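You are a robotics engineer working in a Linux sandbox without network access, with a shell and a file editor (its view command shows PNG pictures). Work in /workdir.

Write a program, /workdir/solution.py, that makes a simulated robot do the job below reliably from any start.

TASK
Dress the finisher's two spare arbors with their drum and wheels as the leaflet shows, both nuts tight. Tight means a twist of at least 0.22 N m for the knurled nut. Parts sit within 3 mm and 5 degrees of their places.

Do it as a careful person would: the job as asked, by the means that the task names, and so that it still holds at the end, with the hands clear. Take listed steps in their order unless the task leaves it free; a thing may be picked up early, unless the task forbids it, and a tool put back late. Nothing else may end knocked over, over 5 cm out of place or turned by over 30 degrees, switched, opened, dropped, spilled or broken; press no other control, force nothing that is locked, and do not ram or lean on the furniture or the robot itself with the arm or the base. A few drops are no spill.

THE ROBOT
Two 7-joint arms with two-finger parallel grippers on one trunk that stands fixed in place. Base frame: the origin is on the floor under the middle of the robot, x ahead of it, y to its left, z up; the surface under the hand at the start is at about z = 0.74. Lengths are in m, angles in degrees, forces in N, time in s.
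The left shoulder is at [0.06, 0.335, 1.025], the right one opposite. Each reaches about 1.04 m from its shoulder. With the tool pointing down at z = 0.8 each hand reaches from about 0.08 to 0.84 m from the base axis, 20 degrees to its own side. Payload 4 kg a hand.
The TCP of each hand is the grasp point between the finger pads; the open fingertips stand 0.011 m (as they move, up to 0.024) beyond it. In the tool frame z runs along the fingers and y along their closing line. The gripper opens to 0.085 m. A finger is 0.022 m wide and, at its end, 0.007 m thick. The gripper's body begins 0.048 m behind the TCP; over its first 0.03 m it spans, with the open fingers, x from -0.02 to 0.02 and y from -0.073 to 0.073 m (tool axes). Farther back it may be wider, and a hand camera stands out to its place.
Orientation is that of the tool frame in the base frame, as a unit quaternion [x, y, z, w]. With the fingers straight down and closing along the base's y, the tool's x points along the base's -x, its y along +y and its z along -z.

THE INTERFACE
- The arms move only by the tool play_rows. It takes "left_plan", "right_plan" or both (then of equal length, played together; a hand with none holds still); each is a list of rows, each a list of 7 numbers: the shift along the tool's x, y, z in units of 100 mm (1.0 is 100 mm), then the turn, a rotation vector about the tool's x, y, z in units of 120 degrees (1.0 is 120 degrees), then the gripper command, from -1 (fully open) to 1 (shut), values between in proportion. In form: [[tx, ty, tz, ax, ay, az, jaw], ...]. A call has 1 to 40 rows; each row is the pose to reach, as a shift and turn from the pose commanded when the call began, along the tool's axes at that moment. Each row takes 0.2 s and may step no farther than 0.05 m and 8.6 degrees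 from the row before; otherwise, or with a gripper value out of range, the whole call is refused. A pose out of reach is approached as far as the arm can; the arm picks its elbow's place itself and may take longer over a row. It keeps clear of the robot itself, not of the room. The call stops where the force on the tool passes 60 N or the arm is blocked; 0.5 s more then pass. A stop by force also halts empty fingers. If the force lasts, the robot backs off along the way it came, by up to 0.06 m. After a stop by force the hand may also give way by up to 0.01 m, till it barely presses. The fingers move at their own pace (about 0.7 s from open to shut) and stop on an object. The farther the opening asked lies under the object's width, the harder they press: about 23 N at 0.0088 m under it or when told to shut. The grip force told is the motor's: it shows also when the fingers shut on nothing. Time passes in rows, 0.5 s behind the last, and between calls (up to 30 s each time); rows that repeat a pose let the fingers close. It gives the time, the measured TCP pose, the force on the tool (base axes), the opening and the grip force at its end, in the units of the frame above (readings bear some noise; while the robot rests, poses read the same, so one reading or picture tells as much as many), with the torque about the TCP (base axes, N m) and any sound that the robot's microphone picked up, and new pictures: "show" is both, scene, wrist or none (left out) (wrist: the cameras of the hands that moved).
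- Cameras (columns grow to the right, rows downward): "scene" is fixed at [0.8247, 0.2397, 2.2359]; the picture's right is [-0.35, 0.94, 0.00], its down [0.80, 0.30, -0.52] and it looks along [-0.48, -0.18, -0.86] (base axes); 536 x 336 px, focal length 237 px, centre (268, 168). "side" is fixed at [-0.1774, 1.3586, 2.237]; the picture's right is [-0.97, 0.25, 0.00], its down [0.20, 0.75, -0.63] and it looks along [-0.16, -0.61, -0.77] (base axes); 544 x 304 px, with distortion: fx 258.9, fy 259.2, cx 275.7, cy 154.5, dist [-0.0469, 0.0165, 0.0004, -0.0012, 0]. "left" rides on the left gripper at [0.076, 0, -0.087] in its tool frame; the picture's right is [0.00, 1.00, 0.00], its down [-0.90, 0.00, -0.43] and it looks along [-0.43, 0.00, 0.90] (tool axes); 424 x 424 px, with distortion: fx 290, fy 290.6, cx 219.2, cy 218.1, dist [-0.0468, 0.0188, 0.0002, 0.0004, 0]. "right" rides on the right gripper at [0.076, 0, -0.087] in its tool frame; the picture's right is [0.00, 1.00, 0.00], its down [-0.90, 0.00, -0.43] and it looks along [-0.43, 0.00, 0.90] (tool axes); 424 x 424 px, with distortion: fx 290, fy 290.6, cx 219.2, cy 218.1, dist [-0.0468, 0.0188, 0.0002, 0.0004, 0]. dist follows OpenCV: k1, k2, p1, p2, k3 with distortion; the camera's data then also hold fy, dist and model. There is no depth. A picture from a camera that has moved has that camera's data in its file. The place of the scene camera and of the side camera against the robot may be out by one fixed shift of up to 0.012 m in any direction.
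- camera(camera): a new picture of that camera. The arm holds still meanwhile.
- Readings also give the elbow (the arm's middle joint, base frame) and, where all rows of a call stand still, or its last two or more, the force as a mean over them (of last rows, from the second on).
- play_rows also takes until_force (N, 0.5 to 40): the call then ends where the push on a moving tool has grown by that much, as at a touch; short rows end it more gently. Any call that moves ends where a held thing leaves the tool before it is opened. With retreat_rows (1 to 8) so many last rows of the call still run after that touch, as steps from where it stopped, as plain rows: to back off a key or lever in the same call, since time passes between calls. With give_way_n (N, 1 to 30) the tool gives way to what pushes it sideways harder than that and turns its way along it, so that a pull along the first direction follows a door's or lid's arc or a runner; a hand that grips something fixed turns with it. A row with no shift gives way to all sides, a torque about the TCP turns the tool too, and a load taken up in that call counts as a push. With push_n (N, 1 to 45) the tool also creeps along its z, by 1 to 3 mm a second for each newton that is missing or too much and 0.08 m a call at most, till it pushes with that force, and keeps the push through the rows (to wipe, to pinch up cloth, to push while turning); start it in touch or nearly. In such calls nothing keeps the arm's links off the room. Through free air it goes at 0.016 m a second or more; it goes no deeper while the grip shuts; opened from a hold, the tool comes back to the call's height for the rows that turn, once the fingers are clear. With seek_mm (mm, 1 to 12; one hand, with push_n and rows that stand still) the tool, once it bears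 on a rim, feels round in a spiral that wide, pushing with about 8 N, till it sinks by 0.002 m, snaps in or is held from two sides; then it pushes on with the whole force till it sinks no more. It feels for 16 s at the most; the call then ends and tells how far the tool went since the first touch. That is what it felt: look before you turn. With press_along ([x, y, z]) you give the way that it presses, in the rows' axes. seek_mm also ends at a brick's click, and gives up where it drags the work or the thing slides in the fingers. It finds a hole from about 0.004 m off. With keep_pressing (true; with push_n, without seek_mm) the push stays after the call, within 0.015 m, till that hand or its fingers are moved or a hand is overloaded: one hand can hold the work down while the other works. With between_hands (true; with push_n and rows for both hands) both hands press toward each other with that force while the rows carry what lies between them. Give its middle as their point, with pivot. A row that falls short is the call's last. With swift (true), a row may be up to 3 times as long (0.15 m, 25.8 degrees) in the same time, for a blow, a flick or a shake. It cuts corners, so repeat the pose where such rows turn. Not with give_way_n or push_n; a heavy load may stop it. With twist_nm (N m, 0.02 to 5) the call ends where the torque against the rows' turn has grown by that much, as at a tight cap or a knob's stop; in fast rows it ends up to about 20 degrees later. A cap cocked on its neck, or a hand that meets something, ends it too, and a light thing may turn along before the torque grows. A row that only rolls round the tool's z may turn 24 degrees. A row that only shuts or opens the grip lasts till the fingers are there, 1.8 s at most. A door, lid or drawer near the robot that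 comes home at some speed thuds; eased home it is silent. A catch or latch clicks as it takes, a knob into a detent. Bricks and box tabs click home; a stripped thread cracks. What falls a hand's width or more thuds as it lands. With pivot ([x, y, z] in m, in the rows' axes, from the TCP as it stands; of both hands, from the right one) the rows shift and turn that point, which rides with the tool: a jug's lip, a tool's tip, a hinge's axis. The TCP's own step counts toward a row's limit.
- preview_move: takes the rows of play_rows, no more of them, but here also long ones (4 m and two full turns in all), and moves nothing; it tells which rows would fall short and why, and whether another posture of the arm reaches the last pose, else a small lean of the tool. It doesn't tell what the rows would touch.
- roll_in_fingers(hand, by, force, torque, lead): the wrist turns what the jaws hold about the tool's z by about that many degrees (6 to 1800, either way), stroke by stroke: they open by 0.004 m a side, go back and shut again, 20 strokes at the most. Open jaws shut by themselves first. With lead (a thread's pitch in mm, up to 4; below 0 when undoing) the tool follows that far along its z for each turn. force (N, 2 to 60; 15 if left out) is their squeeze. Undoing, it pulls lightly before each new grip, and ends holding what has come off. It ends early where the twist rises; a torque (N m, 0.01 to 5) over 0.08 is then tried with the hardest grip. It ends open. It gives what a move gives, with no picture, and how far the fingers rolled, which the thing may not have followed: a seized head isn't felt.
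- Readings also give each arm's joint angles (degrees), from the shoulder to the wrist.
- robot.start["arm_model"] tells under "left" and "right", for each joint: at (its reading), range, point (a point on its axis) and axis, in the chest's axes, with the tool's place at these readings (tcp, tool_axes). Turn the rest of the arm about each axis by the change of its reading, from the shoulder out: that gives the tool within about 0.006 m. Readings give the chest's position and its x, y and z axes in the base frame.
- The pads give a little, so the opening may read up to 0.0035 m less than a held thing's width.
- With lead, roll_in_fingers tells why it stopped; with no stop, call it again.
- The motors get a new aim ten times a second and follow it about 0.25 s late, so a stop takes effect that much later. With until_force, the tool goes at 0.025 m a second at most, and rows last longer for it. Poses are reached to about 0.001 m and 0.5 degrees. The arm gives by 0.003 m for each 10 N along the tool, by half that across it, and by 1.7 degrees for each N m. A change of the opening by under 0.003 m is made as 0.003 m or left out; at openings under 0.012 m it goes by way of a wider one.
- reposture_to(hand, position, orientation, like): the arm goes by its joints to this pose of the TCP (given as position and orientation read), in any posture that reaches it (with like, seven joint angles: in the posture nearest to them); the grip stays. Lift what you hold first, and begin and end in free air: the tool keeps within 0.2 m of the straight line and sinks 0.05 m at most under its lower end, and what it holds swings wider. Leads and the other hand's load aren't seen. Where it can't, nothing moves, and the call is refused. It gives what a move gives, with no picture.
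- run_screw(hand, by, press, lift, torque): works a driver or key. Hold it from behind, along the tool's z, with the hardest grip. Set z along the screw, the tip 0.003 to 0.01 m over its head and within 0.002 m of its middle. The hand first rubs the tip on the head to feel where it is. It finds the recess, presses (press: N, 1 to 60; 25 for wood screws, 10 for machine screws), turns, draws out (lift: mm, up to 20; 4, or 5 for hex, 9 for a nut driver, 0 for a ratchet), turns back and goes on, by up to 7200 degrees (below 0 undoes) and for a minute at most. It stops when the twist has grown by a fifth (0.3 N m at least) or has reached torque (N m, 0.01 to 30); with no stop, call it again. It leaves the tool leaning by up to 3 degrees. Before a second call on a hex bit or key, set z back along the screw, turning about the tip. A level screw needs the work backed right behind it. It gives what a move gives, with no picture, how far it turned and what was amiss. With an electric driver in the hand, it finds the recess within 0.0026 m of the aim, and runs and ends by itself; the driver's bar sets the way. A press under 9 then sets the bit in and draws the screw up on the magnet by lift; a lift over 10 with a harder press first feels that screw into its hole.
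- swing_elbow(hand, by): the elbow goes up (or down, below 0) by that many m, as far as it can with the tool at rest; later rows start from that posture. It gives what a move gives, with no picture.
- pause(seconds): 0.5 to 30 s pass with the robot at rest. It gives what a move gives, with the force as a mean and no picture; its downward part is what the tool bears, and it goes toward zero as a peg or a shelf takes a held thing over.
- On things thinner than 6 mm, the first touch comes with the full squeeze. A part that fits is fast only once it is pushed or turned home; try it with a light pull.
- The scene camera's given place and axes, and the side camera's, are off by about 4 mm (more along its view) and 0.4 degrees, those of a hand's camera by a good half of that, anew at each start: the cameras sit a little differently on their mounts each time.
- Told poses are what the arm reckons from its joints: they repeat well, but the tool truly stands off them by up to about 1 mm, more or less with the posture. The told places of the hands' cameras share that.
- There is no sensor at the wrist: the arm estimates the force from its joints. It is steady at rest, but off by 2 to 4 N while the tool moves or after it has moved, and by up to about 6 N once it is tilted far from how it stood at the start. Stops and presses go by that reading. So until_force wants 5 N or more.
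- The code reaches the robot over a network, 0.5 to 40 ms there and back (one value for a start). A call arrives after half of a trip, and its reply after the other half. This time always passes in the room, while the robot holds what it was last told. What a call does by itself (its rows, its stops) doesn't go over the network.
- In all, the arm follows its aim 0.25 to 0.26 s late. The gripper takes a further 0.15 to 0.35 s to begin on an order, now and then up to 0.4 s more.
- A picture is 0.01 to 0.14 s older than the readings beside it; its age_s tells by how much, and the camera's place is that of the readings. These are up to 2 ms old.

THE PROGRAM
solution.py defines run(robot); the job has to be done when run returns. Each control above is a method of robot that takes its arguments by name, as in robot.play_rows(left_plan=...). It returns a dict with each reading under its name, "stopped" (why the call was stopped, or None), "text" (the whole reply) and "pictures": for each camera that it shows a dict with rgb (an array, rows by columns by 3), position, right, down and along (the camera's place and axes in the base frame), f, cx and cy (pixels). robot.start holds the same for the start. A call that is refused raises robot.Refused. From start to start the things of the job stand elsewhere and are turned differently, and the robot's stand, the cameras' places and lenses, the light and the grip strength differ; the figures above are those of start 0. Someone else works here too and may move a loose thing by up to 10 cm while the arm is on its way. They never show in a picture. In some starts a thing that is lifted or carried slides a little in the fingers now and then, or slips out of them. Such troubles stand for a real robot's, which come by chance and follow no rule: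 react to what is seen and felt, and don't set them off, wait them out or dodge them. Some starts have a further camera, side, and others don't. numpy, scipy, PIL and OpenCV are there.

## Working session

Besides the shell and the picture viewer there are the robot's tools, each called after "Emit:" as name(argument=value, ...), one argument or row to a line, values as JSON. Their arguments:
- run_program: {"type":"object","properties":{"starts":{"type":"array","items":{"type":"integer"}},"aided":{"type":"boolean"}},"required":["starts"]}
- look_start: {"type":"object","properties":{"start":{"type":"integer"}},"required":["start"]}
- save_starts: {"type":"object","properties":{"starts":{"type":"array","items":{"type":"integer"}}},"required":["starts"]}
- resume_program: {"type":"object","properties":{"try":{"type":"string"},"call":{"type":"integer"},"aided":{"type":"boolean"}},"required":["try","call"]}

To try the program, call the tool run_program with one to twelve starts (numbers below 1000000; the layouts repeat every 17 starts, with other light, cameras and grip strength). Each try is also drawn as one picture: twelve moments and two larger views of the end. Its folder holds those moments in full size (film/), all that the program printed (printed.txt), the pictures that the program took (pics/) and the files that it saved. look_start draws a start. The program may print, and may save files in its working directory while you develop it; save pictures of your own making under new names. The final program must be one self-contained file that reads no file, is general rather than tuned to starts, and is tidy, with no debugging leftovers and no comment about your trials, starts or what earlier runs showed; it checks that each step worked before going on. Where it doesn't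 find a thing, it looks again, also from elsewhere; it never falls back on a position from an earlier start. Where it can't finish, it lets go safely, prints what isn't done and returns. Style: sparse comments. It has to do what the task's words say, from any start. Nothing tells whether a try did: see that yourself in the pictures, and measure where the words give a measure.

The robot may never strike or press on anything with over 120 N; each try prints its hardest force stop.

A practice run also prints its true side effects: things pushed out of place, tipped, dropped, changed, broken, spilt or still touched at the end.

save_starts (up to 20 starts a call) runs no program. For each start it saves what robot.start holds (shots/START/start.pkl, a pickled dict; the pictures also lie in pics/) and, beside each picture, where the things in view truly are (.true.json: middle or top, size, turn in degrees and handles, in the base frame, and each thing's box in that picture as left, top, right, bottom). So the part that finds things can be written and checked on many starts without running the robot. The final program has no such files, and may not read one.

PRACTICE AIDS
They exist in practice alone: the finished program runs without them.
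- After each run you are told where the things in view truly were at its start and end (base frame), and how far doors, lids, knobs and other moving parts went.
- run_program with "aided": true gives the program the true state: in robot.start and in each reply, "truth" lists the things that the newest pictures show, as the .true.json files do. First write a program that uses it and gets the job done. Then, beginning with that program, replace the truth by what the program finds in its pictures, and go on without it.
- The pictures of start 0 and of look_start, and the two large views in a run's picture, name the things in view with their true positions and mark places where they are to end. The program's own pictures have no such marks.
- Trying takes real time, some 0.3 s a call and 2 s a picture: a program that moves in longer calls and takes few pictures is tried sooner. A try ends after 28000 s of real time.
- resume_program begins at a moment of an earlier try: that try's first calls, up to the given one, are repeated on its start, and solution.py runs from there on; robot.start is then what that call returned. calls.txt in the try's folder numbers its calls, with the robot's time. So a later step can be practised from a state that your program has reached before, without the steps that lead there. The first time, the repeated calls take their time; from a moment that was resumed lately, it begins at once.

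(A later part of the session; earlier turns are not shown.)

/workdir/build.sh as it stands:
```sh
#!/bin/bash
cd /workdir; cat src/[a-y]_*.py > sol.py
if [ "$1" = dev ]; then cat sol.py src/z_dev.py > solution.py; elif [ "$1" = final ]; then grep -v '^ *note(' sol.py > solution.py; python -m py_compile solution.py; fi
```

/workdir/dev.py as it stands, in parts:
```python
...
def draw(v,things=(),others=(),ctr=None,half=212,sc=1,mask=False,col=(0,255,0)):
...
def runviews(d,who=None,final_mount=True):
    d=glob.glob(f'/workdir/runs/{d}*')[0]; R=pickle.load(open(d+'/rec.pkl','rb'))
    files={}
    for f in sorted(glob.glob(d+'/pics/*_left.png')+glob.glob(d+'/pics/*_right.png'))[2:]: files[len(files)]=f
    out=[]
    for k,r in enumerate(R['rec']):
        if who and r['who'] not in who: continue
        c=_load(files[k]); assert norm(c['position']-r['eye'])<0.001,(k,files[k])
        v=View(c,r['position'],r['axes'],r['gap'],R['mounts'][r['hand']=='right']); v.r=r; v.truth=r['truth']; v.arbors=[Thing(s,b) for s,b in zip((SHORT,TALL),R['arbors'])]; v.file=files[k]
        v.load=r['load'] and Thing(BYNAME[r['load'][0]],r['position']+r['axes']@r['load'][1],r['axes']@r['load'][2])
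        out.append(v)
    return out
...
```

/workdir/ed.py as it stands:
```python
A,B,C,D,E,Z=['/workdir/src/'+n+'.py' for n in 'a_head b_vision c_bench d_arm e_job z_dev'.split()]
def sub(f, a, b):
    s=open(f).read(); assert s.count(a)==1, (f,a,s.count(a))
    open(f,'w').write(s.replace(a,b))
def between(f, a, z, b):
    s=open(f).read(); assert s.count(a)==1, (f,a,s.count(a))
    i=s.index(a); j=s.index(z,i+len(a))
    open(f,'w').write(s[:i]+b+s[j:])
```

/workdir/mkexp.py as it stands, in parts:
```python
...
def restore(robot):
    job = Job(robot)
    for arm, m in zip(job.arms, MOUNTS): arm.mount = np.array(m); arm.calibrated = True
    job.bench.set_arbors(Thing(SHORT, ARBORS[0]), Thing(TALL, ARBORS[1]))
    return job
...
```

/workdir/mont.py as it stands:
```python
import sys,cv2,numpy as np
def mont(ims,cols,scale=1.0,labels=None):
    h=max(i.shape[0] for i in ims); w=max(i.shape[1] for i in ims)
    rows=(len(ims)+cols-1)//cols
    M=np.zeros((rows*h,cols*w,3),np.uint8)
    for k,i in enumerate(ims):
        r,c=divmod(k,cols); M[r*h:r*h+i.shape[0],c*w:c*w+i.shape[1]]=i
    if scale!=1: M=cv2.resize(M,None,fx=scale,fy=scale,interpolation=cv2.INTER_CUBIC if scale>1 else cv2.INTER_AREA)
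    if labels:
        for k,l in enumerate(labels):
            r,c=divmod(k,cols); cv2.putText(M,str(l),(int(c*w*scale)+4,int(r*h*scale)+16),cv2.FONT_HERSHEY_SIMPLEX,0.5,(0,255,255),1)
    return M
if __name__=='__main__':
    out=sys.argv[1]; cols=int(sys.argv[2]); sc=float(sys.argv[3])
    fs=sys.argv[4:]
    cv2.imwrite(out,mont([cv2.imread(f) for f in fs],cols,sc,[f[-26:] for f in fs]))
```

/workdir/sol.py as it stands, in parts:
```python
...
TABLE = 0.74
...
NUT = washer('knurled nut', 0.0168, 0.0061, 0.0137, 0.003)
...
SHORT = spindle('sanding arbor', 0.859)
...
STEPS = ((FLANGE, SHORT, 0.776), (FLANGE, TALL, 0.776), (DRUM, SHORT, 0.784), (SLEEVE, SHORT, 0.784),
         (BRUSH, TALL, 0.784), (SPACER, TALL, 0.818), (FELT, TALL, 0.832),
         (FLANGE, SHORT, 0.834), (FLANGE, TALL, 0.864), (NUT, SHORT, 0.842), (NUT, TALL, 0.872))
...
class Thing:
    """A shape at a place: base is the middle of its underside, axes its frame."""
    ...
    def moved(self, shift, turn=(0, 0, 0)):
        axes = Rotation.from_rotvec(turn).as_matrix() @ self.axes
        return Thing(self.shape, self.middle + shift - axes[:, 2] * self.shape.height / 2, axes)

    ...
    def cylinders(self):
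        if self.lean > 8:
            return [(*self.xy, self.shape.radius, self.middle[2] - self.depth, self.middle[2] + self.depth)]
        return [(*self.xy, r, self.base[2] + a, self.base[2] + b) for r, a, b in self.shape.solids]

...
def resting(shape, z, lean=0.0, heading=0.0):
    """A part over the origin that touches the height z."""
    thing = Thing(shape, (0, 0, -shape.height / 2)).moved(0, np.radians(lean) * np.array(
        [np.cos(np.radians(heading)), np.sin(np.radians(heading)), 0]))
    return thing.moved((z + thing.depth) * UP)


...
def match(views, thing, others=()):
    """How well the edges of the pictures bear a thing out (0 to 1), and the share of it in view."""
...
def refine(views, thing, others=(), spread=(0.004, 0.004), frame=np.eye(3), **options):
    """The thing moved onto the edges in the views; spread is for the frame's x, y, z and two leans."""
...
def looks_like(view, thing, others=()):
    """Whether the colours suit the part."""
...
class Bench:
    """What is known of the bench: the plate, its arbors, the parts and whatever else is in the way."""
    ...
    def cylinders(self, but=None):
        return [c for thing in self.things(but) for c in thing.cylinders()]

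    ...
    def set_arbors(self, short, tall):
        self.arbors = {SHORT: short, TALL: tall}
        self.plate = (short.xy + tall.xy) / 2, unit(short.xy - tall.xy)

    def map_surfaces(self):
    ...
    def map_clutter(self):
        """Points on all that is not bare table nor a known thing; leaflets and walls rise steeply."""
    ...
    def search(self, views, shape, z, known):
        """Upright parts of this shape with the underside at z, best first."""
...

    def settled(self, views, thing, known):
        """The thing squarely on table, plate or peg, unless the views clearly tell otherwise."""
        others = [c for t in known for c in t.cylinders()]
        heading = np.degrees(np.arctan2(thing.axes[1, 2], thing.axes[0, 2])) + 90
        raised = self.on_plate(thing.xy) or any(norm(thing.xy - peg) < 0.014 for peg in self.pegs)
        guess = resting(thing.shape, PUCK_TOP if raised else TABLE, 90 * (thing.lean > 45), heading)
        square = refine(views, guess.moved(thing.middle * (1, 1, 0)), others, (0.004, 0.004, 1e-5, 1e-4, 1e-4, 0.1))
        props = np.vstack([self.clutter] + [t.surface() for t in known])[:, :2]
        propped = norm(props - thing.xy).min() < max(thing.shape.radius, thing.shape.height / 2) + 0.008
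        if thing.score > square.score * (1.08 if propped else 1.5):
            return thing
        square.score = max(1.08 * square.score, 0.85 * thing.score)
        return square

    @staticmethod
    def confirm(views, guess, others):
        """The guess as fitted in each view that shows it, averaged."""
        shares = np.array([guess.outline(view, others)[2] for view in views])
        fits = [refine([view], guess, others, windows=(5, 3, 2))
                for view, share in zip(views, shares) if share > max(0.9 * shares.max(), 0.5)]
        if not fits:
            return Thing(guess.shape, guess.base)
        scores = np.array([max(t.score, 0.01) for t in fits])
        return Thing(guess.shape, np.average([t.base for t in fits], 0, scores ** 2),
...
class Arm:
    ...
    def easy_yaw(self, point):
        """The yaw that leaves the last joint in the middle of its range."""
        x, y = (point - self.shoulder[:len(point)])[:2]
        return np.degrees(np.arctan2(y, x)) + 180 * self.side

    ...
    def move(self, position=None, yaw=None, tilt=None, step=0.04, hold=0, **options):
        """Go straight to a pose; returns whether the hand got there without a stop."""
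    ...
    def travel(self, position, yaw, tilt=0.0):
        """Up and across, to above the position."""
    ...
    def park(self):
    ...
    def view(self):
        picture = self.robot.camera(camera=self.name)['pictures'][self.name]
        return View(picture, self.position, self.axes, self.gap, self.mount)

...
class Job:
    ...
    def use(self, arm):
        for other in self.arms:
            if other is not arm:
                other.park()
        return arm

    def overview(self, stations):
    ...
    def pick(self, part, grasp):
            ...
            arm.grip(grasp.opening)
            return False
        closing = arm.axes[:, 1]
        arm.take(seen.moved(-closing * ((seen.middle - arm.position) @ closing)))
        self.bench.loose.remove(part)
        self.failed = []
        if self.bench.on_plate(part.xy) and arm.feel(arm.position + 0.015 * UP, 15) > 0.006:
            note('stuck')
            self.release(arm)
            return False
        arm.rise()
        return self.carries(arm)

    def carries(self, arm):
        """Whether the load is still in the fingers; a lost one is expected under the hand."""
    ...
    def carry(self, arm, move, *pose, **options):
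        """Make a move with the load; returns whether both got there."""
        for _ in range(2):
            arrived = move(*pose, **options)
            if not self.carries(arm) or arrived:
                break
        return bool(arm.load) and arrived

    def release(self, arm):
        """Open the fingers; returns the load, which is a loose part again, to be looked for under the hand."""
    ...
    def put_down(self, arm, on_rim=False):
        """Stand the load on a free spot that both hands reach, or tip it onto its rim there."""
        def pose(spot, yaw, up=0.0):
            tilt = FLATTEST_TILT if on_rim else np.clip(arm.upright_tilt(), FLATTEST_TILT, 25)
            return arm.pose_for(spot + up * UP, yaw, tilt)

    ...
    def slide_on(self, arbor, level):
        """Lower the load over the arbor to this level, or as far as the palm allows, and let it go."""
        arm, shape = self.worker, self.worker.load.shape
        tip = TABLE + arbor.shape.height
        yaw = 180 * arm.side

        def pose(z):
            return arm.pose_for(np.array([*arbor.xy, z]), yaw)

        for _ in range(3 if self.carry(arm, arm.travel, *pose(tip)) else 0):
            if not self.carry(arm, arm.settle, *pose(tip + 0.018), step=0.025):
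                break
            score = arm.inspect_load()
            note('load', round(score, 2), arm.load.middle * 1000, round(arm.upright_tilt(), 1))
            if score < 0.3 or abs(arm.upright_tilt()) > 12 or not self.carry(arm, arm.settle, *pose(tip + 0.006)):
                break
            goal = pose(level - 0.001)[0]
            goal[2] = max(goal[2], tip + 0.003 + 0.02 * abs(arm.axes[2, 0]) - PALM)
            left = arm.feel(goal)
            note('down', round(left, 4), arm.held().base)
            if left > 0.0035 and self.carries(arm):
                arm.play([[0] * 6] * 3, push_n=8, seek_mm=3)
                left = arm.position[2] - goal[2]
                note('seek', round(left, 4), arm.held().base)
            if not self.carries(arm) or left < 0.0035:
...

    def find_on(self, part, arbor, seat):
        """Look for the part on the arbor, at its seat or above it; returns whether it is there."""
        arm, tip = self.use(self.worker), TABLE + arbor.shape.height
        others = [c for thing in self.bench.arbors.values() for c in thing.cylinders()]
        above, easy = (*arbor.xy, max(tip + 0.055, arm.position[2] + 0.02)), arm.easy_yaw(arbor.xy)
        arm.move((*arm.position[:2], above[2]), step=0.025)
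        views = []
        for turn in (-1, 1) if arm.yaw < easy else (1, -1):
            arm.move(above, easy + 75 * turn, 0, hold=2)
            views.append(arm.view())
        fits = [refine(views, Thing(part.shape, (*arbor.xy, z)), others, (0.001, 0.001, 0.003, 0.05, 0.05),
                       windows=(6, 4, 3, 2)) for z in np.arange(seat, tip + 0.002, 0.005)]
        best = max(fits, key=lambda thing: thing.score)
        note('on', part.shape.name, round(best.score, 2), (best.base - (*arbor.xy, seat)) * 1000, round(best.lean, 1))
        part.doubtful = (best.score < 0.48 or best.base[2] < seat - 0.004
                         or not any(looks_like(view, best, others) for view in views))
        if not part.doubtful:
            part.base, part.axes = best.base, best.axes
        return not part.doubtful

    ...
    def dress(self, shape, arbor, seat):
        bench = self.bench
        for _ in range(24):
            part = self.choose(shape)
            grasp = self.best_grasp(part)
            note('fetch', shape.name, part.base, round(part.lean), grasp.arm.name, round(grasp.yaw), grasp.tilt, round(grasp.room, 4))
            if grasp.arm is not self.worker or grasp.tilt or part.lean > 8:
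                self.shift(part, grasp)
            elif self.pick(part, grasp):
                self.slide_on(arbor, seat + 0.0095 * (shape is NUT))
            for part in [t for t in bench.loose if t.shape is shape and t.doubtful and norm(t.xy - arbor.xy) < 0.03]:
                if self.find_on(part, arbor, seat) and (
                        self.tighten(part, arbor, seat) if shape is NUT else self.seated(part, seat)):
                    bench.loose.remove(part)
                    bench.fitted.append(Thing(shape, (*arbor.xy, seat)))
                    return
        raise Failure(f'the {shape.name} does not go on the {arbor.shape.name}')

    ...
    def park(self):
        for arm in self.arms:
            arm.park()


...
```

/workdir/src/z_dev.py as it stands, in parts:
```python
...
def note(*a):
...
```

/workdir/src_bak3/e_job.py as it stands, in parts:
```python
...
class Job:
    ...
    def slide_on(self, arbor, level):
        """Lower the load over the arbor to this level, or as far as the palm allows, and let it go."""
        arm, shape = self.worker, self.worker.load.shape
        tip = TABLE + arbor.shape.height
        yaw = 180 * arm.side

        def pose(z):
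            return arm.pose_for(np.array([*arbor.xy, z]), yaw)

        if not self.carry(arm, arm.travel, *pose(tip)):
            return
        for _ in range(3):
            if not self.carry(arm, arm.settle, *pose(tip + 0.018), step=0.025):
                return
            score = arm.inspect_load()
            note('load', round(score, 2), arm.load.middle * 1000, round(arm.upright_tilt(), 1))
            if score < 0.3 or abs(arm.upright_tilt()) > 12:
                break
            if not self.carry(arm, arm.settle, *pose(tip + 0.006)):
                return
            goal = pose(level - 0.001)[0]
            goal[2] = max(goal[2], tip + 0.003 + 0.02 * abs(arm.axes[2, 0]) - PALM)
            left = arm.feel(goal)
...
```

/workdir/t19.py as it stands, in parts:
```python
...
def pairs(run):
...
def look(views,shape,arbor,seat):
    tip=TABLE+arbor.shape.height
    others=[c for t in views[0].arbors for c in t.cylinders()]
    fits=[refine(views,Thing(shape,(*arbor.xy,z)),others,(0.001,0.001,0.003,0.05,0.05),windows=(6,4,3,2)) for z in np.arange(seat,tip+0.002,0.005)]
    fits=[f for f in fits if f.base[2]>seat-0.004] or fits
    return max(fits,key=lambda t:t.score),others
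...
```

```bash
cd /workdir
cat v/t21.txt; awk 'NR>1' runs/041_start67/log.txt | sed -n '/fetch knurled/,$p' | cut -c1-140 | head -70
```

```text
ok  028_start38 #69 flange n2 true [0.617 0.023 0.753] lean 19 | s 0.79/0.79 err 1/[ 0.7 -0.4  0.1] lean 18 16s
ok  028_start40 #60 flange n2 true [ 0.603 -0.037  0.757] lean 28 | s 0.73/0.73 err 1/[ 0.4 -0.5  0.6] lean 27 16s
ok  028_start40 #82 flange n2 true [ 0.608 -0.043  0.756] lean 24 | s 0.76/0.76 err 1/[ 0.2 -0.7 -0.4] lean 24 13s
ok  028_start40 #96 flange n2 true [ 0.611 -0.046  0.754] lean 22 | s 0.77/0.77 err 1/[ 0.8 -0.7  0.7] lean 21 13s
ok  028_start40 #122 flange n2 true [ 0.615 -0.05   0.754] lean 20 | s 0.78/0.78 err 0/[ 0.  -0.4  0.2] lean 20 17s
ok  028_start40 #136 flange n2 true [ 0.617 -0.053  0.753] lean 19 | s 0.78/0.78 err 1/[ 0.5 -0.5  0.9] lean 20 13s
ok  028_start40 #149 flange n2 true [ 0.62  -0.048  0.753] lean 18 | s 0.79/0.79 err 0/[-0.3 -0.2 -0. ] lean 17 13s
ok  028_start40 #235 flange n2 true [ 0.624 -0.054  0.752] lean 17 | s 0.84/0.84 err 1/[ 0.3 -0.4  0.2] lean 14 14s
ok  028_start40 #249 flange n2 true [ 0.63  -0.06   0.744] lean 0 | s 1.02/1.02 err 1/[ 0.5 -0.6  0. ] lean 0 16s
ok  028_start41 #60 flange n2 true [0.616 0.017 0.753] lean 20 | s 0.74/0.74 err 1/[-0.3  0.1 -1.1] lean 18 17s
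ok  029_start38 #74 flange n4 true [0.616 0.015 0.753] lean 20 | s 0.78/0.75 err 1/[ 1.1 -0.1 -1.2] lean 19 22s
ok  029_start40 #60 flange n2 true [ 0.629 -0.082  0.744] lean 0 | s 1.01/1.01 err 1/[ 0.7  0.1 -0. ] lean 0 16s
ok  029_start41 #65 flange n4 true [ 0.62  -0.032  0.753] lean 18 | s 0.79/0.76 err 0/[-0.3 -0.1 -1.1] lean 17 21s
ok  029_start41 #154 flange n2 true [ 0.35  -0.146  0.744] lean 0 | s 0.90/0.90 err 1/[-1.  -0.6  0. ] lean 0 19s
ok  029_start41 #200 flange n4 true [ 0.532 -0.104  0.76 ] lean 0 | s 0.98/0.96 err 1/[ 0.6 -0.3 -0. ] lean 0 22s
ok  033_start40 #65 flange n4 true [ 0.751 -0.193  0.75 ] lean 13 | s 0.67/0.68 err 3/[1.  0.5 1.6] lean 13 24s
ok  033_start41 #81 flange n4 true [0.565 0.132 0.752] lean 16 | s 0.73/0.77 err 2/[-0.1 -0.6 -0.9] lean 15 22s
ok  033_start41 #104 flange n2 true [ 0.416 -0.034  0.744] lean 0 | s 1.00/1.00 err 1/[ 0.1 -0.7  0. ] lean 0 13s
ok  033_start42 #63 flange n4 true [ 0.686 -0.095  0.749] lean 10 | s 0.96/0.95 err 2/[ 0.5 -1.4 -0.6] lean 8 22s
ok  033_start43 #65 flange n4 true [ 0.646 -0.107  0.757] lean 29 | s 0.88/0.79 err 2/[ 1.3 -0.9 -1. ] lean 26 20s
ok  033_start43 #87 flange n2 true [ 0.418 -0.032  0.744] lean 0 | s 1.02/1.02 err 1/[0.1 0.9 0. ] lean 0 12s
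ok  033_start48 #64 flange n4 true [ 0.595 -0.086  0.763] lean 42 | s 0.70/0.67 err 1/[ 0.3  0.2 -0.8] lean 41 21s
ok  033_start48 #91 flange n2 true [0.381 0.01  0.744] lean 0 | s 1.02/1.02 err 1/[ 0.6 -0.2  0. ] lean 0 11s
23 hunts
  456 #283 fetch knurled nut [0.7108 0.0388 0.7400] 0 left 156 -12 0.0638
  466 #288 track 0.67 [-2.8 0.5 0.0]
  471 #292 pregrasp 0.63 [0.0 0.1 0.0]
  477 #296 put down [0.4200 -0.0300 0.7400] -20 -12
  490 #304 fetch knurled nut [0.4199 -0.0291 0.7400] 0 right -140 0 0.0646
  500 #308 track 0.82 [0.1 -0.3 0.0]
  506 #312 pregrasp 0.8 [0.5 -0.7 0.0]
  516 #320 load 0.63 [-1.7 -0.2 21.7] 0.5
  520 #323 down 0.0053 [0.5557 -0.1341 0.8557]
  525 #324 ! play it sank and bears again, or is held from two sides; the comm 
  525 #324 seek -0.0004 [0.5558 -0.1333 0.8501]
  535 #330 on knurled nut 0.35 [1.1 0.2 11.2] 0.7
  542 #335 hunt knurled nut None
  542 #335 fetch knurled nut [0.5780 0.1432 0.7400] 0 right -137 0 0.0121
  551 #338 track 0.79 [-1.6 0.0 0.0]
  557 #342 pregrasp 0.81 [-0.1 -0.5 0.0]
  565 #349 load 0.65 [-1.3 -0.2 20.3] 1.5
  569 #352 down 0.0144 [0.5548 -0.1334 0.8649]
  586 #353 seek 0.0121 [0.5554 -0.1299 0.8626]
  588 #357 load 0.69 [-1.4 -0.1 16.8] 2.5
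  592 #360 down 0.0156 [0.5549 -0.1334 0.8660]
  609 #361 seek 0.0155 [0.5536 -0.1335 0.8660]
  611 #365 load 0.68 [-1.4 -0.4 16.7] 3.2
  615 #368 down 0.0155 [0.5545 -0.1340 0.8660]
  632 #369 seek 0.0151 [0.5551 -0.1346 0.8656]
  632 #370 put down [0.4200 -0.0300 0.7400] 0 3
  644 #378 fetch knurled nut [0.4200 -0.0300 0.7400] 0 right -140 0 0.0639
  648 #381 track 0.8 [0.7 0.6 0.0]
  653 #385 pregrasp 0.8 [0.2 -0.4 0.0]
  662 #392 load 0.61 [-2.2 -0.1 21.6] -0.8
  664 #394 down 0.0134 [0.5548 -0.1334 0.8639]
  682 #395 seek 0.0128 [0.5567 -0.1360 0.8633]
  684 #399 load 0.56 [-2.2 -0.5 21.1] -0.6
  687 #402 down 0.0135 [0.5552 -0.1334 0.8640]
  704 #403 seek 0.0131 [0.5566 -0.1368 0.8636]
  707 #407 load 0.55 [-2.2 -0.4 20.7] -0.5
  710 #410 down 0.0137 [0.5555 -0.1339 0.8642]
  728 #411 seek 0.0133 [0.5558 -0.1371 0.8638]
  728 #412 put down [0.4200 -0.0300 0.7400] 0 0
  740 #420 fetch knurled nut [0.4198 -0.0295 0.7400] 0 right -140 0 0.0644
  743 #423 track 0.81 [1.8 1.6 0.0]
  749 #427 pregrasp 0.8 [-0.4 -0.8 0.0]
  758 #434 load 0.58 [-1.4 0.3 18.8] 0.7
  761 #437 down 0.0156 [0.5543 -0.1341 0.8661]
  778 #438 seek 0.0151 [0.5558 -0.1378 0.8656]
  780 #442 load 0.59 [-1.4 0.3 19.0] 1.3
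  784 #445 down 0.015 [0.5548 -0.1336 0.8655]
  801 #446 seek 0.0145 [0.5557 -0.1380 0.8649]
  803 #450 load 0.59 [-1.4 -0.1 18.7] 1.9
  806 #453 down 0.0147 [0.5547 -0.1338 0.8652]
  824 #454 seek 0.0145 [0.5567 -0.1376 0.8650]
  824 #455 put down [0.4200 -0.0300 0.7400] 0 2
  836 #463 fetch knurled nut [0.4203 -0.0300 0.7400] 0 right -140 0 0.0637
  839 #466 track 0.82 [0.2 0.8 0.0]
  845 #470 pregrasp 0.8 [0.3 -1.1 0.0]
  852 #476 load 0.58 [-3.2 -0.2 20.7] 0.3
  855 #479 down 0.0131 [0.5554 -0.1329 0.8635]
  872 #480 seek 0.0125 [0.5554 -0.1357 0.8630]
  875 #484 load 0.56 [-3.2 -0.2 20.7] 0.7
  878 #487 down 0.0126 [0.5556 -0.1340 0.8631]
  896 #488 seek 0.0125 [0.5561 -0.1376 0.8630]
  898 #492 load 0.58 [-3.2 -0.3 20.8] 0.8
  901 #495 down 0.0124 [0.5553 -0.1339 0.8629]
  918 #496 seek 0.012 [0.5563 -0.1376 0.8625]
  919 #497 put down [0.4200 -0.0300 0.7400] 0 1
  931 #505 fetch knurled nut [0.4200 -0.0305 0.7400] 0 right -140 0 0.0636
  935 #508 track 0.83 [2.2 1.5 0.0]
  941 #512 pregrasp 0.8 [-0.5 -0.7 0.0]
  949 #519 load 0.56 [-0.7 -0.4 19.0] 0.8
  952 #522 down 0.0143 [0.5548 -0.1334 0.8648]
```

```bash
cd /workdir && python an.py 041 14 | grep -v 'hunt' | cut -c1-130
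```

```text
== 041_start63 {'relay': 4, 'seek': 1} roll ['269', '278'] peak [0.15, 0.0]
   #102 pregrasp -0.03 [0.2 -0.4 0.0]
== 041_start64 {'relay': 5, 'seek': 2} roll ['300', '268'] peak [0.23, 0.32]
   #349 LOST nut [0.5377 0.0702 0.9158]
== 041_start65 {'relay': 3, 'seek': 1} roll ['280', '278'] peak [0.03, 0.22]
   #109 LOST drum [0.3691 -0.0064 0.9600]
   #267 LOST flange [0.6810 -0.2169 0.8872]
   #339 load 0.49 [-0.6 0.0 20.5] 2.5
== 041_start66 {'relay': 7, 'seek': 1} roll ['269', '900', '303'] peak [0.09, None, 0.6]
   #161 shut in nut 0.004385 -0.002114
   #191 LOST brush [0.4975 -0.3520 0.9184]
   #452 LOST nut [0.4184 -0.0310 0.8579]
   #468 LOST nut [0.4168 -0.0212 0.9610]
   #508 turn over
   #520 put down [0.5300 0.1100 0.7400] -60 -55
   #540 fetch nut [0.5217 0.1081 0.7568] 90 left 164 25 0.0239
   #552 put down [0.6950 0.2150 0.7400] 90 -55
   #557 LOST nut [0.6922 0.2017 0.8229]
== 041_start67 {'relay': 24, 'seek': 67} roll [] peak []
   #330 on nut 0.35 [1.1 0.2 11.2] 0.7
   #353 seek 0.0121 [0.5554 -0.1299 0.8626]
   #361 seek 0.0155 [0.5536 -0.1335 0.8660]
   #369 seek 0.0151 [0.5551 -0.1346 0.8656]
   #395 seek 0.0128 [0.5567 -0.1360 0.8633]
   #403 seek 0.0131 [0.5566 -0.1368 0.8636]
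   #411 seek 0.0133 [0.5558 -0.1371 0.8638]
   #438 seek 0.0151 [0.5558 -0.1378 0.8656]
   #446 seek 0.0145 [0.5557 -0.1380 0.8649]
   #454 seek 0.0145 [0.5567 -0.1376 0.8650]
   #480 seek 0.0125 [0.5554 -0.1357 0.8630]
   #488 seek 0.0125 [0.5561 -0.1376 0.8630]
   #496 seek 0.012 [0.5563 -0.1376 0.8625]
== 041_start68 {'relay': 3, 'seek': 3} roll ['300', '293'] peak [-0.26, 0.16]
   #293 put down [0.4200 -0.0300 0.7400] -40 -24
   #428 seek 0.0044 [0.6055 -0.1659 0.8849]
== 041_start69 {'relay': 5, 'seek': 3} roll ['300', '268'] peak [0.08, 0.84]
== 041_start70 {'relay': 5, 'seek': 0} roll ['269', '11'] peak [0.32, 0.04]
== 041_start71 {'relay': 6, 'seek': 1} roll ['275', '261'] peak [0.05, -0.11]
   #191 seek -0.0085 [0.5547 0.0654 0.7745]
   #197 shut in nut 0.003415 0.001292
== 041_start72 {'relay': 6, 'seek': 0} roll ['573', '278'] peak [0.14, 0.12]
   #151 pregrasp 0.4 [-2.2 0.5 0.0]
   #209 pregrasp 0.4 [-1.8 0.2 0.0]
== 041_start73 {'relay': 2, 'seek': 1} roll ['279', '272'] peak [0.13, 0.24]
   #214 pregrasp 0.04 [-0.1 -0.9 0.0]
== 041_start74 {'relay': 2, 'seek': 0} roll ['294', '303'] peak [0.32, 0.03]
```

```bash
cd /workdir && cat > t22.py <<'EOF'
from t19 import *
ims=[]
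for run,idx in (('041_start67',-1),('041_start63',-4)):
    P=pairs(run); shape,a,p,score,dz=P[idx]
    b,others=look(p,shape,a,0.842)
    print(run,shape.name,b.base,b.score,[match([v],b,others)[0] for v in p],[v.wood for v in p])
    for z in np.arange(0.842,0.861,0.002):
        f=refine(p,Thing(shape,(*a.xy,z)),others,(0.001,0.001,0.003,0.05,0.05),windows=(6,4,3,2))
        print('   %.3f'%z,((f.base-(*a.xy,0.842))*1000).round(1),round(f.lean,1),round(float(f.score),2))
    for v in p:
        ims.append(draw(v,[],others,ctr=b.middle,half=55,sc=4)); ims.append(draw(v,[b],others,ctr=b.middle,half=55,sc=4))
cv2.imwrite('v/a.png',np.vstack([np.hstack(ims[:4]),np.hstack(ims[4:])]))
EOF
python t22.py
```

```text
Traceback (most recent call last):
  File "/workdir/t22.py", line 4, in <module>
    P=pairs(run); shape,a,p,score,dz=P[idx]
  File "/workdir/t19.py", line 5, in pairs
    vs=runviews(run,('find_on',))
  File "/workdir/dev.py", line 42, in runviews
    c=_load(files[k]); assert norm(c['position']-r['eye'])<0.001,(k,files[k])
                              ^^^^^^^^^^^^^^^^^^^^^^^^^^^^^^^^^^
AssertionError: (22, '/workdir/runs/041_start67/pics/1001_right.png')
```

View /workdir/v/a.png

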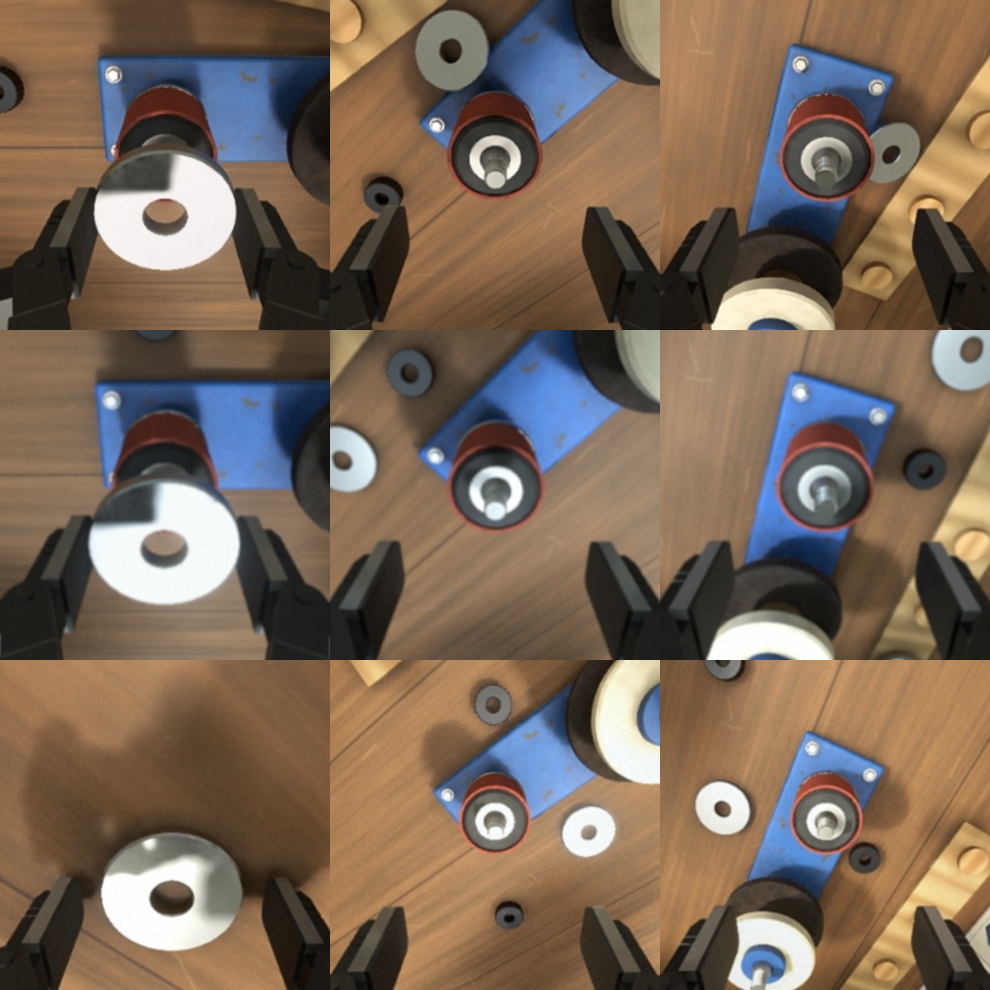

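```bash
cd /workdir && python - <<'EOF'
from ed import *
sub('/workdir/dev.py',"glob.glob(d+'/pics/*_right.png'))[2:]","glob.glob(d+'/pics/*_right.png'),key=lambda f:int(os.path.basename(f).split('_')[0]))[2:]")
EOF
python t22.py
```

```text
041_start67 knurled nut [ 0.5561 -0.1334  0.8532] 0.34863544 [np.float32(0.35577622), np.float32(0.3414946)] [array([159.2128, 128.3519, 100.4512], dtype=float32), array([170.0218, 138.5669, 109.2926], dtype=float32)]
   0.842 [0.7 0.  0.6] 0.3 0.23
   0.844 [ 0.5 -0.   2.8] 0.3 0.25
   0.846 [0.5 0.4 4.7] 0.3 0.19
   0.848 [1.1 0.9 9.1] 0.4 0.31
   0.850 [ 1.   0.3 11. ] 0.5 0.34
   0.852 [ 1.1  0.2 11.2] 0.7 0.35
   0.854 [ 1.1  0.2 11.4] 0.9 0.35
   0.856 [ 1.1  0.2 11.5] 0.8 0.34
   0.858 [ 1.   0.2 11.7] 0.8 0.32
   0.860 [ 0.6 -0.  17.5] 0.6 0.1
041_start63 knurled nut [ 0.5547 -0.0337  0.8522] 0.63407373 [np.float32(0.6769684), np.float32(0.5911791)] [array([163.3362, 128.1418,  92.2079], dtype=float32), array([174.2706, 136.4986, 101.1922], dtype=float32)]
   0.842 [-0.2  0.1 -3. ] 0.6 0.32
   0.844 [0.3 0.  2.5] 1.0 0.25
   0.846 [-0.6  0.6  7.1] 0.4 0.48
   0.848 [-0.2 -0.  10.2] 0.9 0.63
   0.850 [-0.1 -0.  10.3] 1.0 0.63
   0.852 [-0.1  0.  10.3] 1.0 0.63
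   0.854 [-0.1  0.  10.4] 0.9 0.63
   0.856 [-0.1  0.  10.4] 1.1 0.63
   0.858 [-0.2  0.  10.6] 1.1 0.63
   0.860 [-0.1  0.1 10.6] 1.0 0.63
```

View /workdir/v/a.png

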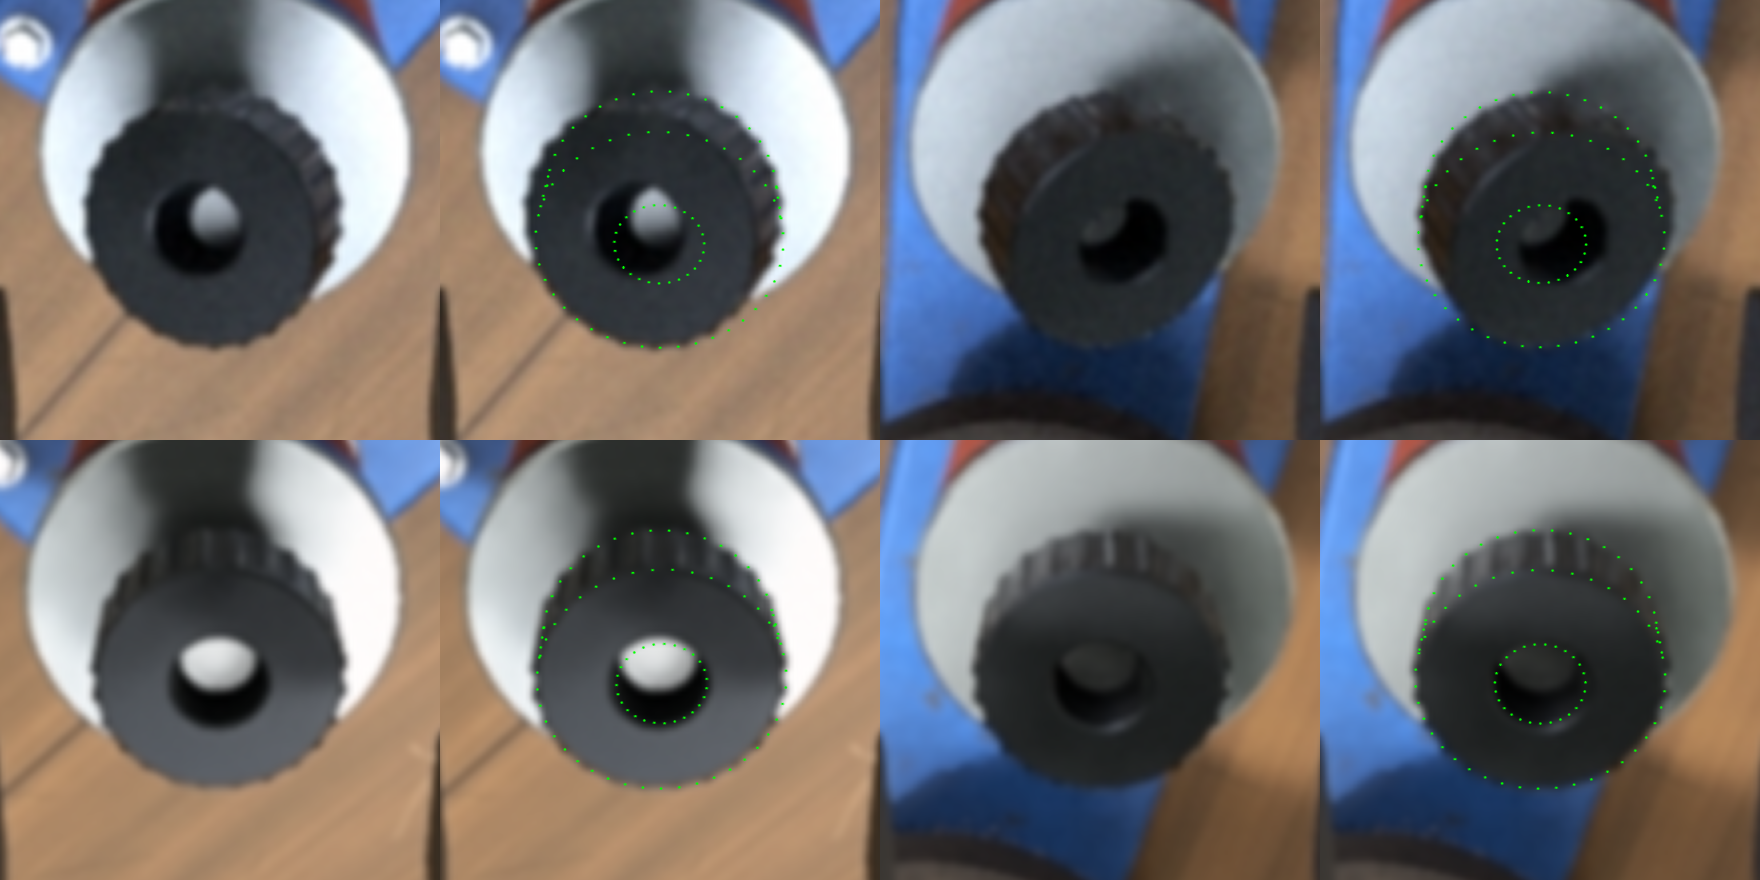

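```bash
cd /workdir && cp -r src src_bak4 && python - <<'EOF'
from ed import *
sub(C,"""    def settled(self, views, thing, known):""","""    def search_arbor(self, views, shape, arbor, seat):
        \"\"\"A part on the arbor, at its seat or above it, square or cocked.\"\"\"
        others = [c for thing in self.arbors.values() for c in thing.cylinders()]
        heights = np.arange(seat, TABLE + arbor.shape.height + 0.002, 0.005)
        fits = [refine(views, Thing(shape, (*arbor.xy, z)), others, (0.001, 0.001, 0.003, 0.05, 0.05),
                       windows=(6, 4, 3, 2)) for z in heights]
        if max(thing.score for thing in fits) < 0.56:
            fits += [refine(views, resting(shape, z, 15, heading).moved((*arbor.xy, 0)), others,
                            (0.002, 0.002, 0.003, 0.15, 0.15), windows=(8, 6, 4, 3, 2))
                     for z, heading in product(heights, range(0, 360, 60))]
        best = max(fits, key=lambda thing: thing.score)
        note('on', shape.name, round(best.score, 2), (best.base - (*arbor.xy, seat)) * 1000, round(best.lean, 1))
        if best.score > 0.48 and best.base[2] > seat - 0.004 and any(looks_like(v, best, others) for v in views):
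            return best
        return None

    def settled(self, views, thing, known):""")
between(E,"    def find_on(self, part, arbor, seat):","    @staticmethod\n    def seated",'''    def find_on(self, part, arbor, seat):
        """Look for the part on the arbor from two sides; returns whether it is there."""
        arm, easy = self.use(self.worker), self.worker.easy_yaw(arbor.xy)
        above = (*arbor.xy, max(TABLE + arbor.shape.height + 0.055, arm.position[2] + 0.02))
        arm.move((*arm.position[:2], above[2]), step=0.025)
        views = []
        for turn in (-1, 1) if arm.yaw < easy else (1, -1):
            arm.move(above, easy + 75 * turn, 0, hold=2)
            views.append(arm.view())
        found = self.bench.search_arbor(views, part.shape, arbor, seat)
        part.doubtful = not found
        if found:
            part.base, part.axes = found.base, found.axes
        return bool(found)

''')
EOF
./build.sh; cat > t23.py <<'EOF'
from t19 import *
import sol
LAST=[]
sol.note=lambda *a: LAST.append(a)
def arb(views,shape,a,seat):
    b=Bench(); b.set_arbors(*views[0].arbors); t0=time.process_time()
    f=b.search_arbor(views,shape,a,seat); return f,LAST[-1],time.process_time()-t0
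def one(run):
    P=pairs(run); rows=[]; k=0; last={}
    for shape,a,p,score,dz in P:
        if k>=len(STEPS): break
        s,arbor,seat=STEPS[k]
        if shape is not s or a.shape is not arbor: continue
        if score<0.52: rows.append((run,'LOW',k,*arb(p,s,a,seat)))
        if score>0.42 and dz<2.5:
            if arbor in last: rows.append((run,'neg',k,*arb(last[arbor],s,a,seat)))
            last[arbor]=p; k+=1
    return rows
if __name__=='__main__':
    cv2.setNumThreads(1)
    runs=[d.split('/')[1] for a in sys.argv[1:] for d in sorted(glob.glob(f'runs/{a}*'))]
    with Pool(2) as pool: R=sum(pool.map(one,runs,1),[])
    for k in range(11):
        Q=[r for r in R if r[1]=='neg' and r[2]==k]
        if Q: print(k,len(Q),'accepted',[r[0] for r in Q if r[3]],'score %.2f..%.2f'%(min(r[4][2] for r in Q),max(r[4][2] for r in Q)),'cpu %.1f'%max(r[5] for r in Q))
    for r in R:
        if r[1]=='LOW': print(r[0],r[2],bool(r[3]),r[4])
EOF
time timeout 550 python t23.py 041_start6 034_start54 034_start57 034_start58; cat mkexp.py; head -30 exp5_body.py
```

```text
2 10 accepted [] score 0.08..0.15 cpu 3.3
3 10 accepted [] score 0.41..0.46 cpu 3.3
4 10 accepted [] score 0.08..0.13 cpu 5.6
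5 10 accepted [] score 0.29..0.32 cpu 2.2
6 10 accepted [] score 0.06..0.11 cpu 2.9
7 10 accepted [] score 0.37..0.41 cpu 1.0
8 10 accepted [] score 0.21..0.24 cpu 1.0
9 9 accepted ['034_start54'] score 0.20..0.53 cpu 0.6
10 9 accepted [] score 0.18..0.24 cpu 0.6
041_start67 9 True ('on', 'knurled nut', np.float32(0.65), array([-0.3575,  0.1716, 11.599 ]), np.float64(20.6))
034_start54 7 True ('on', 'flange', np.float32(0.49), array([3.3855, 1.0935, 3.7174]), np.float64(28.0))
034_start57 7 False ('on', 'flange', np.float32(0.39), array([-0.4427,  0.0511, -0.1168]), np.float64(1.0))
034_start58 7 False ('on', 'flange', np.float32(0.43), array([ 0.3298, -0.0507, -0.9066]), np.float64(1.3))
"""mkexp.py RUN BODY: solution.py = sol.py + state of RUN + experiment body"""
import sys, pickle, glob, os
os.system('./build.sh')
R=pickle.load(open(glob.glob(f'/workdir/runs/{sys.argv[1]}*')[0]+'/rec.pkl','rb'))
src=open('sol.py').read()+'\nMOUNTS=%s\nARBORS=%s\n'%([m.tolist() for m in R['mounts']],[a.tolist() for a in R['arbors']])
src+='''
def restore(robot):
    job = Job(robot)
    for arm, m in zip(job.arms, MOUNTS): arm.mount = np.array(m); arm.calibrated = True
    job.bench.set_arbors(Thing(SHORT, ARBORS[0]), Thing(TALL, ARBORS[1]))
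    return job
def tell(arm, tag, name='knurled nut'):
    arm.view()
    t = min((t for t in _STATE['truth'] if t['name'] == name), key=lambda t: norm(np.array(t['centre']) - arm.position), default=None)
    print(tag, 't %.0f' % _STATE['t'], 'tcp', arm.position.round(4), 'yaw %.0f' % arm.yaw, 'gap', arm.gap, 'true', t and (t['centre'], t['tilt'], t.get('turn')), 'F', arm.reply[arm.name + '_wrist_force'], 'M', arm.reply[arm.name + '_moment'][2], str(arm.stopped)[:70])
'''+open(sys.argv[2]).read()+open('src/z_dev.py').read()
open('solution.py','w').write(src)
def run(robot):
    job = restore(robot)
    arm = job.worker
    arm.opening = 0.0456
    arm.play(ROWS[:KEEP], until_force=8)
    print(arm.position, arm.gap, arm.squeeze, arm.reply['right_wrist_force'], arm.stopped, arm.reply['t'])
    arm.view()
    print([(t['centre'], t['tilt']) for t in _STATE['truth'] if t['name'] == 'steel flange'])
real	1m45.030s
user	3m21.776s
sys	0m0.474s
```

```bash
cd /workdir && python - <<'EOF'
from ed import *
between(C,"""        best = max(fits, key=lambda thing: thing.score)
        note('on'""","    def settled(self","""
        def merit(thing):
            return thing.score - 0.08 * (thing.lean > 8) - 0.06 * sum(not looks_like(v, thing, others) for v in views)

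        best = max(fits, key=merit)
        note('on', shape.name, round(merit(best), 2), (best.base - (*arbor.xy, seat)) * 1000, round(best.lean, 1))
        return best if merit(best) > 0.46 and best.base[2] > seat - 0.005 else None

""")
EOF
./build.sh; grep -h ' on ' runs/0{19,34,41}*/log.txt | python -c "
import sys,re,collections
D=collections.defaultdict(list)
for l in sys.stdin:
    m=re.search(r' on (.*) (-?[\d.]+) \[(\S+) (\S+) (\S+)\] (\S+)',l)
    if m and float(m[2])>0.5 and float(m[5])<6: D[m[1]].append((float(m[5]),float(m[6])))
for k,v in D.items(): z=sorted(a for a,b in v); print(k,len(v),z[:4],z[-3:],'lean',sorted(b for a,b in v)[-3:])
"; time timeout 500 python t23.py 041_start67 041_start7 034_start54 034_start57 034_start58
```

```text
flange 132 [-2.7, -2.5, -2.4, -2.4] [0.5923, 0.6672, 0.8787] lean [2.0, 2.0, 2.2]
rubber drum 34 [-1.4, -1.4, -1.3, -1.2245] [-0.2, -0.2, 0.3] lean [0.4, 0.4, 0.5]
sanding sleeve 33 [-4.0, -3.6, -3.5, -3.2] [0.2, 0.2, 0.3] lean [1.8, 1.9, 1.9]
brush wheel 33 [-2.0, -1.7, -1.7, -1.7] [-0.8665, -0.7496, -0.6196] lean [0.6, 0.7, 0.9]
brass spacer 33 [-1.9, -1.9, -1.8, -1.8] [-0.9763, -0.7447, -0.0] lean [1.0, 1.0, 1.1]
felt wheel 33 [-1.7, -1.7, -1.6, -1.6] [-0.803, -0.5843, -0.5428] lean [0.4, 0.5, 0.6]
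knurled nut 66 [-1.17, -0.9624, -0.6933, -0.6524] [0.7019, 0.8158, 0.9102] lean [1.6, 1.6, 1.7]
2 9 accepted [] score -0.07..0.05 cpu 3.4
3 9 accepted [] score 0.29..0.36 cpu 3.4
4 9 accepted [] score -0.04..0.09 cpu 5.9
5 9 accepted [] score 0.11..0.15 cpu 2.4
6 9 accepted [] score -0.08..-0.05 cpu 3.0
7 9 accepted [] score 0.26..0.30 cpu 1.1
8 9 accepted [] score 0.18..0.20 cpu 1.1
9 8 accepted ['034_start54'] score 0.21..0.53 cpu 0.7
10 8 accepted [] score 0.17..0.19 cpu 0.7
041_start67 9 True ('on', 'knurled nut', np.float64(0.57), array([-0.3575,  0.1716, 11.599 ]), np.float64(20.6))
034_start54 7 False ('on', 'flange', np.float64(0.38), array([-0.3694, -0.2455,  7.5936]), np.float64(0.5))
034_start57 7 False ('on', 'flange', np.float64(0.27), array([-0.4427,  0.0511, -0.1168]), np.float64(1.0))
034_start58 7 False ('on', 'flange', np.float64(0.31), array([ 0.3298, -0.0507, -0.9066]), np.float64(1.3))
real	1m45.557s
user	3m10.272s
sys	0m0.351s
```

```bash
cd /workdir && python - <<'EOF'
from ed import *
sub(C,"best.base[2] > seat - 0.005 else None","best.base[2] > seat - 0.008 else None")
sub(E,"""        for _ in range(3 if self.carry(arm, arm.travel, *pose(tip)) else 0):
            if not self.carry(arm, arm.settle, *pose(tip + 0.018), step=0.025):
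                break
""","""        if not self.carry(arm, arm.travel, *pose(tip)):
            return
        for _ in range(3):
            if not self.carry(arm, arm.settle, *pose(tip + 0.018), step=0.025):
                return
""")
sub(E,"""*pose(tip + 0.006)):
                break
""","""*pose(tip + 0.006)):
                return
""")
sub(E,"""                self.release(arm)
                break
            arm.move((*arm.position[:2], pose(tip + 0.018)[0][2]), step=0.015)
        if self.carries(arm):
            self.put_down(arm)
""","""                self.release(arm)
                return
            arm.move((*arm.position[:2], pose(tip + 0.018)[0][2]), step=0.015)
        # What is in the way may be a part that was given up for lost.
        self.bench.loose.append(Thing(shape, (*arbor.xy, level), doubtful=True))
""")
sub(E,"""                self.slide_on(arbor, seat + 0.0095 * (shape is NUT))
""","""                self.slide_on(arbor, seat + 0.0095 * (shape is NUT))
                if self.carries(self.worker):
                    self.put_down(self.worker)
""")
EOF
cat > exp6_body.py <<'EOF'
def run(robot):
    job = restore(robot); b = job.bench
    job.worker.opening = job.worker.gap
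    b.fitted = [Thing(s, (*b.arbors[a].xy, z)) for s, a, z in STEPS[:9]]
    job.todo = list(STEPS[9:])
    nut = Thing(NUT, (*b.arbors[SHORT].xy, TABLE), doubtful=True)
    b.views += job.overview(job.OVERVIEWS[0])
    b.map_surfaces()
    b.loose = [Thing(NUT, (0.578, 0.1432, TABLE))]
    b.map_clutter()
    if MODE == 0:
        b.loose.append(nut)
        job.worker.travel((*nut.xy, 0.96), job.worker.easy_yaw(nut.xy)); job.worker.move((*nut.xy, 0.895))
        job.find_on(nut, b.arbors[SHORT], 0.842)
    for shape, arbor, seat in job.todo:
        job.dress(shape, b.arbors[arbor], seat)
    job.park()
    print('done')
MODE = 0
EOF
python mkexp.py 041_start67 exp6_body.py; sed -n '322,332p' runs/041_start67/calls.txt
```

```text
322 518.0 s play_rows
323 519.5 s play_rows
324 525.4 s play_rows
325 526.7 s play_rows
326 527.6 s play_rows
327 530.1 s play_rows
328 530.2 s camera
329 535.3 s play_rows
330 535.4 s camera
331 536.4 s play_rows
332 540.1 s play_rows
```

Emit:
resume_program(
  try="041_start67",
  call=330,
)

```text
start 67: the program ran to its end; ended at 1074 s after 240 calls; force stops 0; side effects: none; picture: runs/042_start67/film.png
truly, at the start (base frame, m): steel flange middle [0.732, -0.054, 0.76], turned -92.0 degrees; rubber drum middle [0.381, 0.076, 0.765], turned -40.0 degrees; sanding sleeve middle [0.599, -0.038, 0.765], turned 44.0 degrees; steel flange middle [0.73, -0.144, 0.76], turned -92.0 degrees; steel flange middle [0.727, -0.234, 0.76], turned -92.0 degrees; brush wheel middle [0.592, -0.445, 0.757], turned -6.0 degrees; brass spacer middle [0.531, 0.073, 0.747], turned 53.0 degrees; felt wheel middle [0.723, -0.471, 0.756], turned -74.0 degrees; steel flange middle [0.725, -0.324, 0.76], turned -92.0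 degrees; knurled nut middle [0.708, 0.039, 0.747], turned 39.0 degrees; knurled nut middle [0.576, 0.143, 0.747], turned -83.0 degrees
truly, at the end (base frame, m): steel flange middle [0.555, -0.266, 0.868], turned -156.0 degrees; rubber drum middle [0.555, -0.134, 0.809], turned -92.0 degrees; sanding sleeve middle [0.555, -0.134, 0.809], turned 14.0 degrees; steel flange middle [0.555, -0.266, 0.78], turned -111.0 degrees; steel flange middle [0.555, -0.134, 0.78], turned -120.0 degrees; brush wheel middle [0.555, -0.266, 0.801], turned 8.0 degrees; felt wheel middle [0.555, -0.266, 0.848], turned -63.0 degrees; steel flange middle [0.556, -0.134, 0.838], turned -93.0 degrees; knurled nut middle [0.555, -0.134, 0.849], turned -93.0 degrees; knurled nut middle [0.555, -0.266, 0.88], turned -156.0 degrees; heel block middle [0.56, 0.22, 0.763], turned -90.0 degrees; spreader spindle middle [0.665, 0.477, 0.77], turned -90.0 degrees
done
t 1074 calls 240 cpu 10
```

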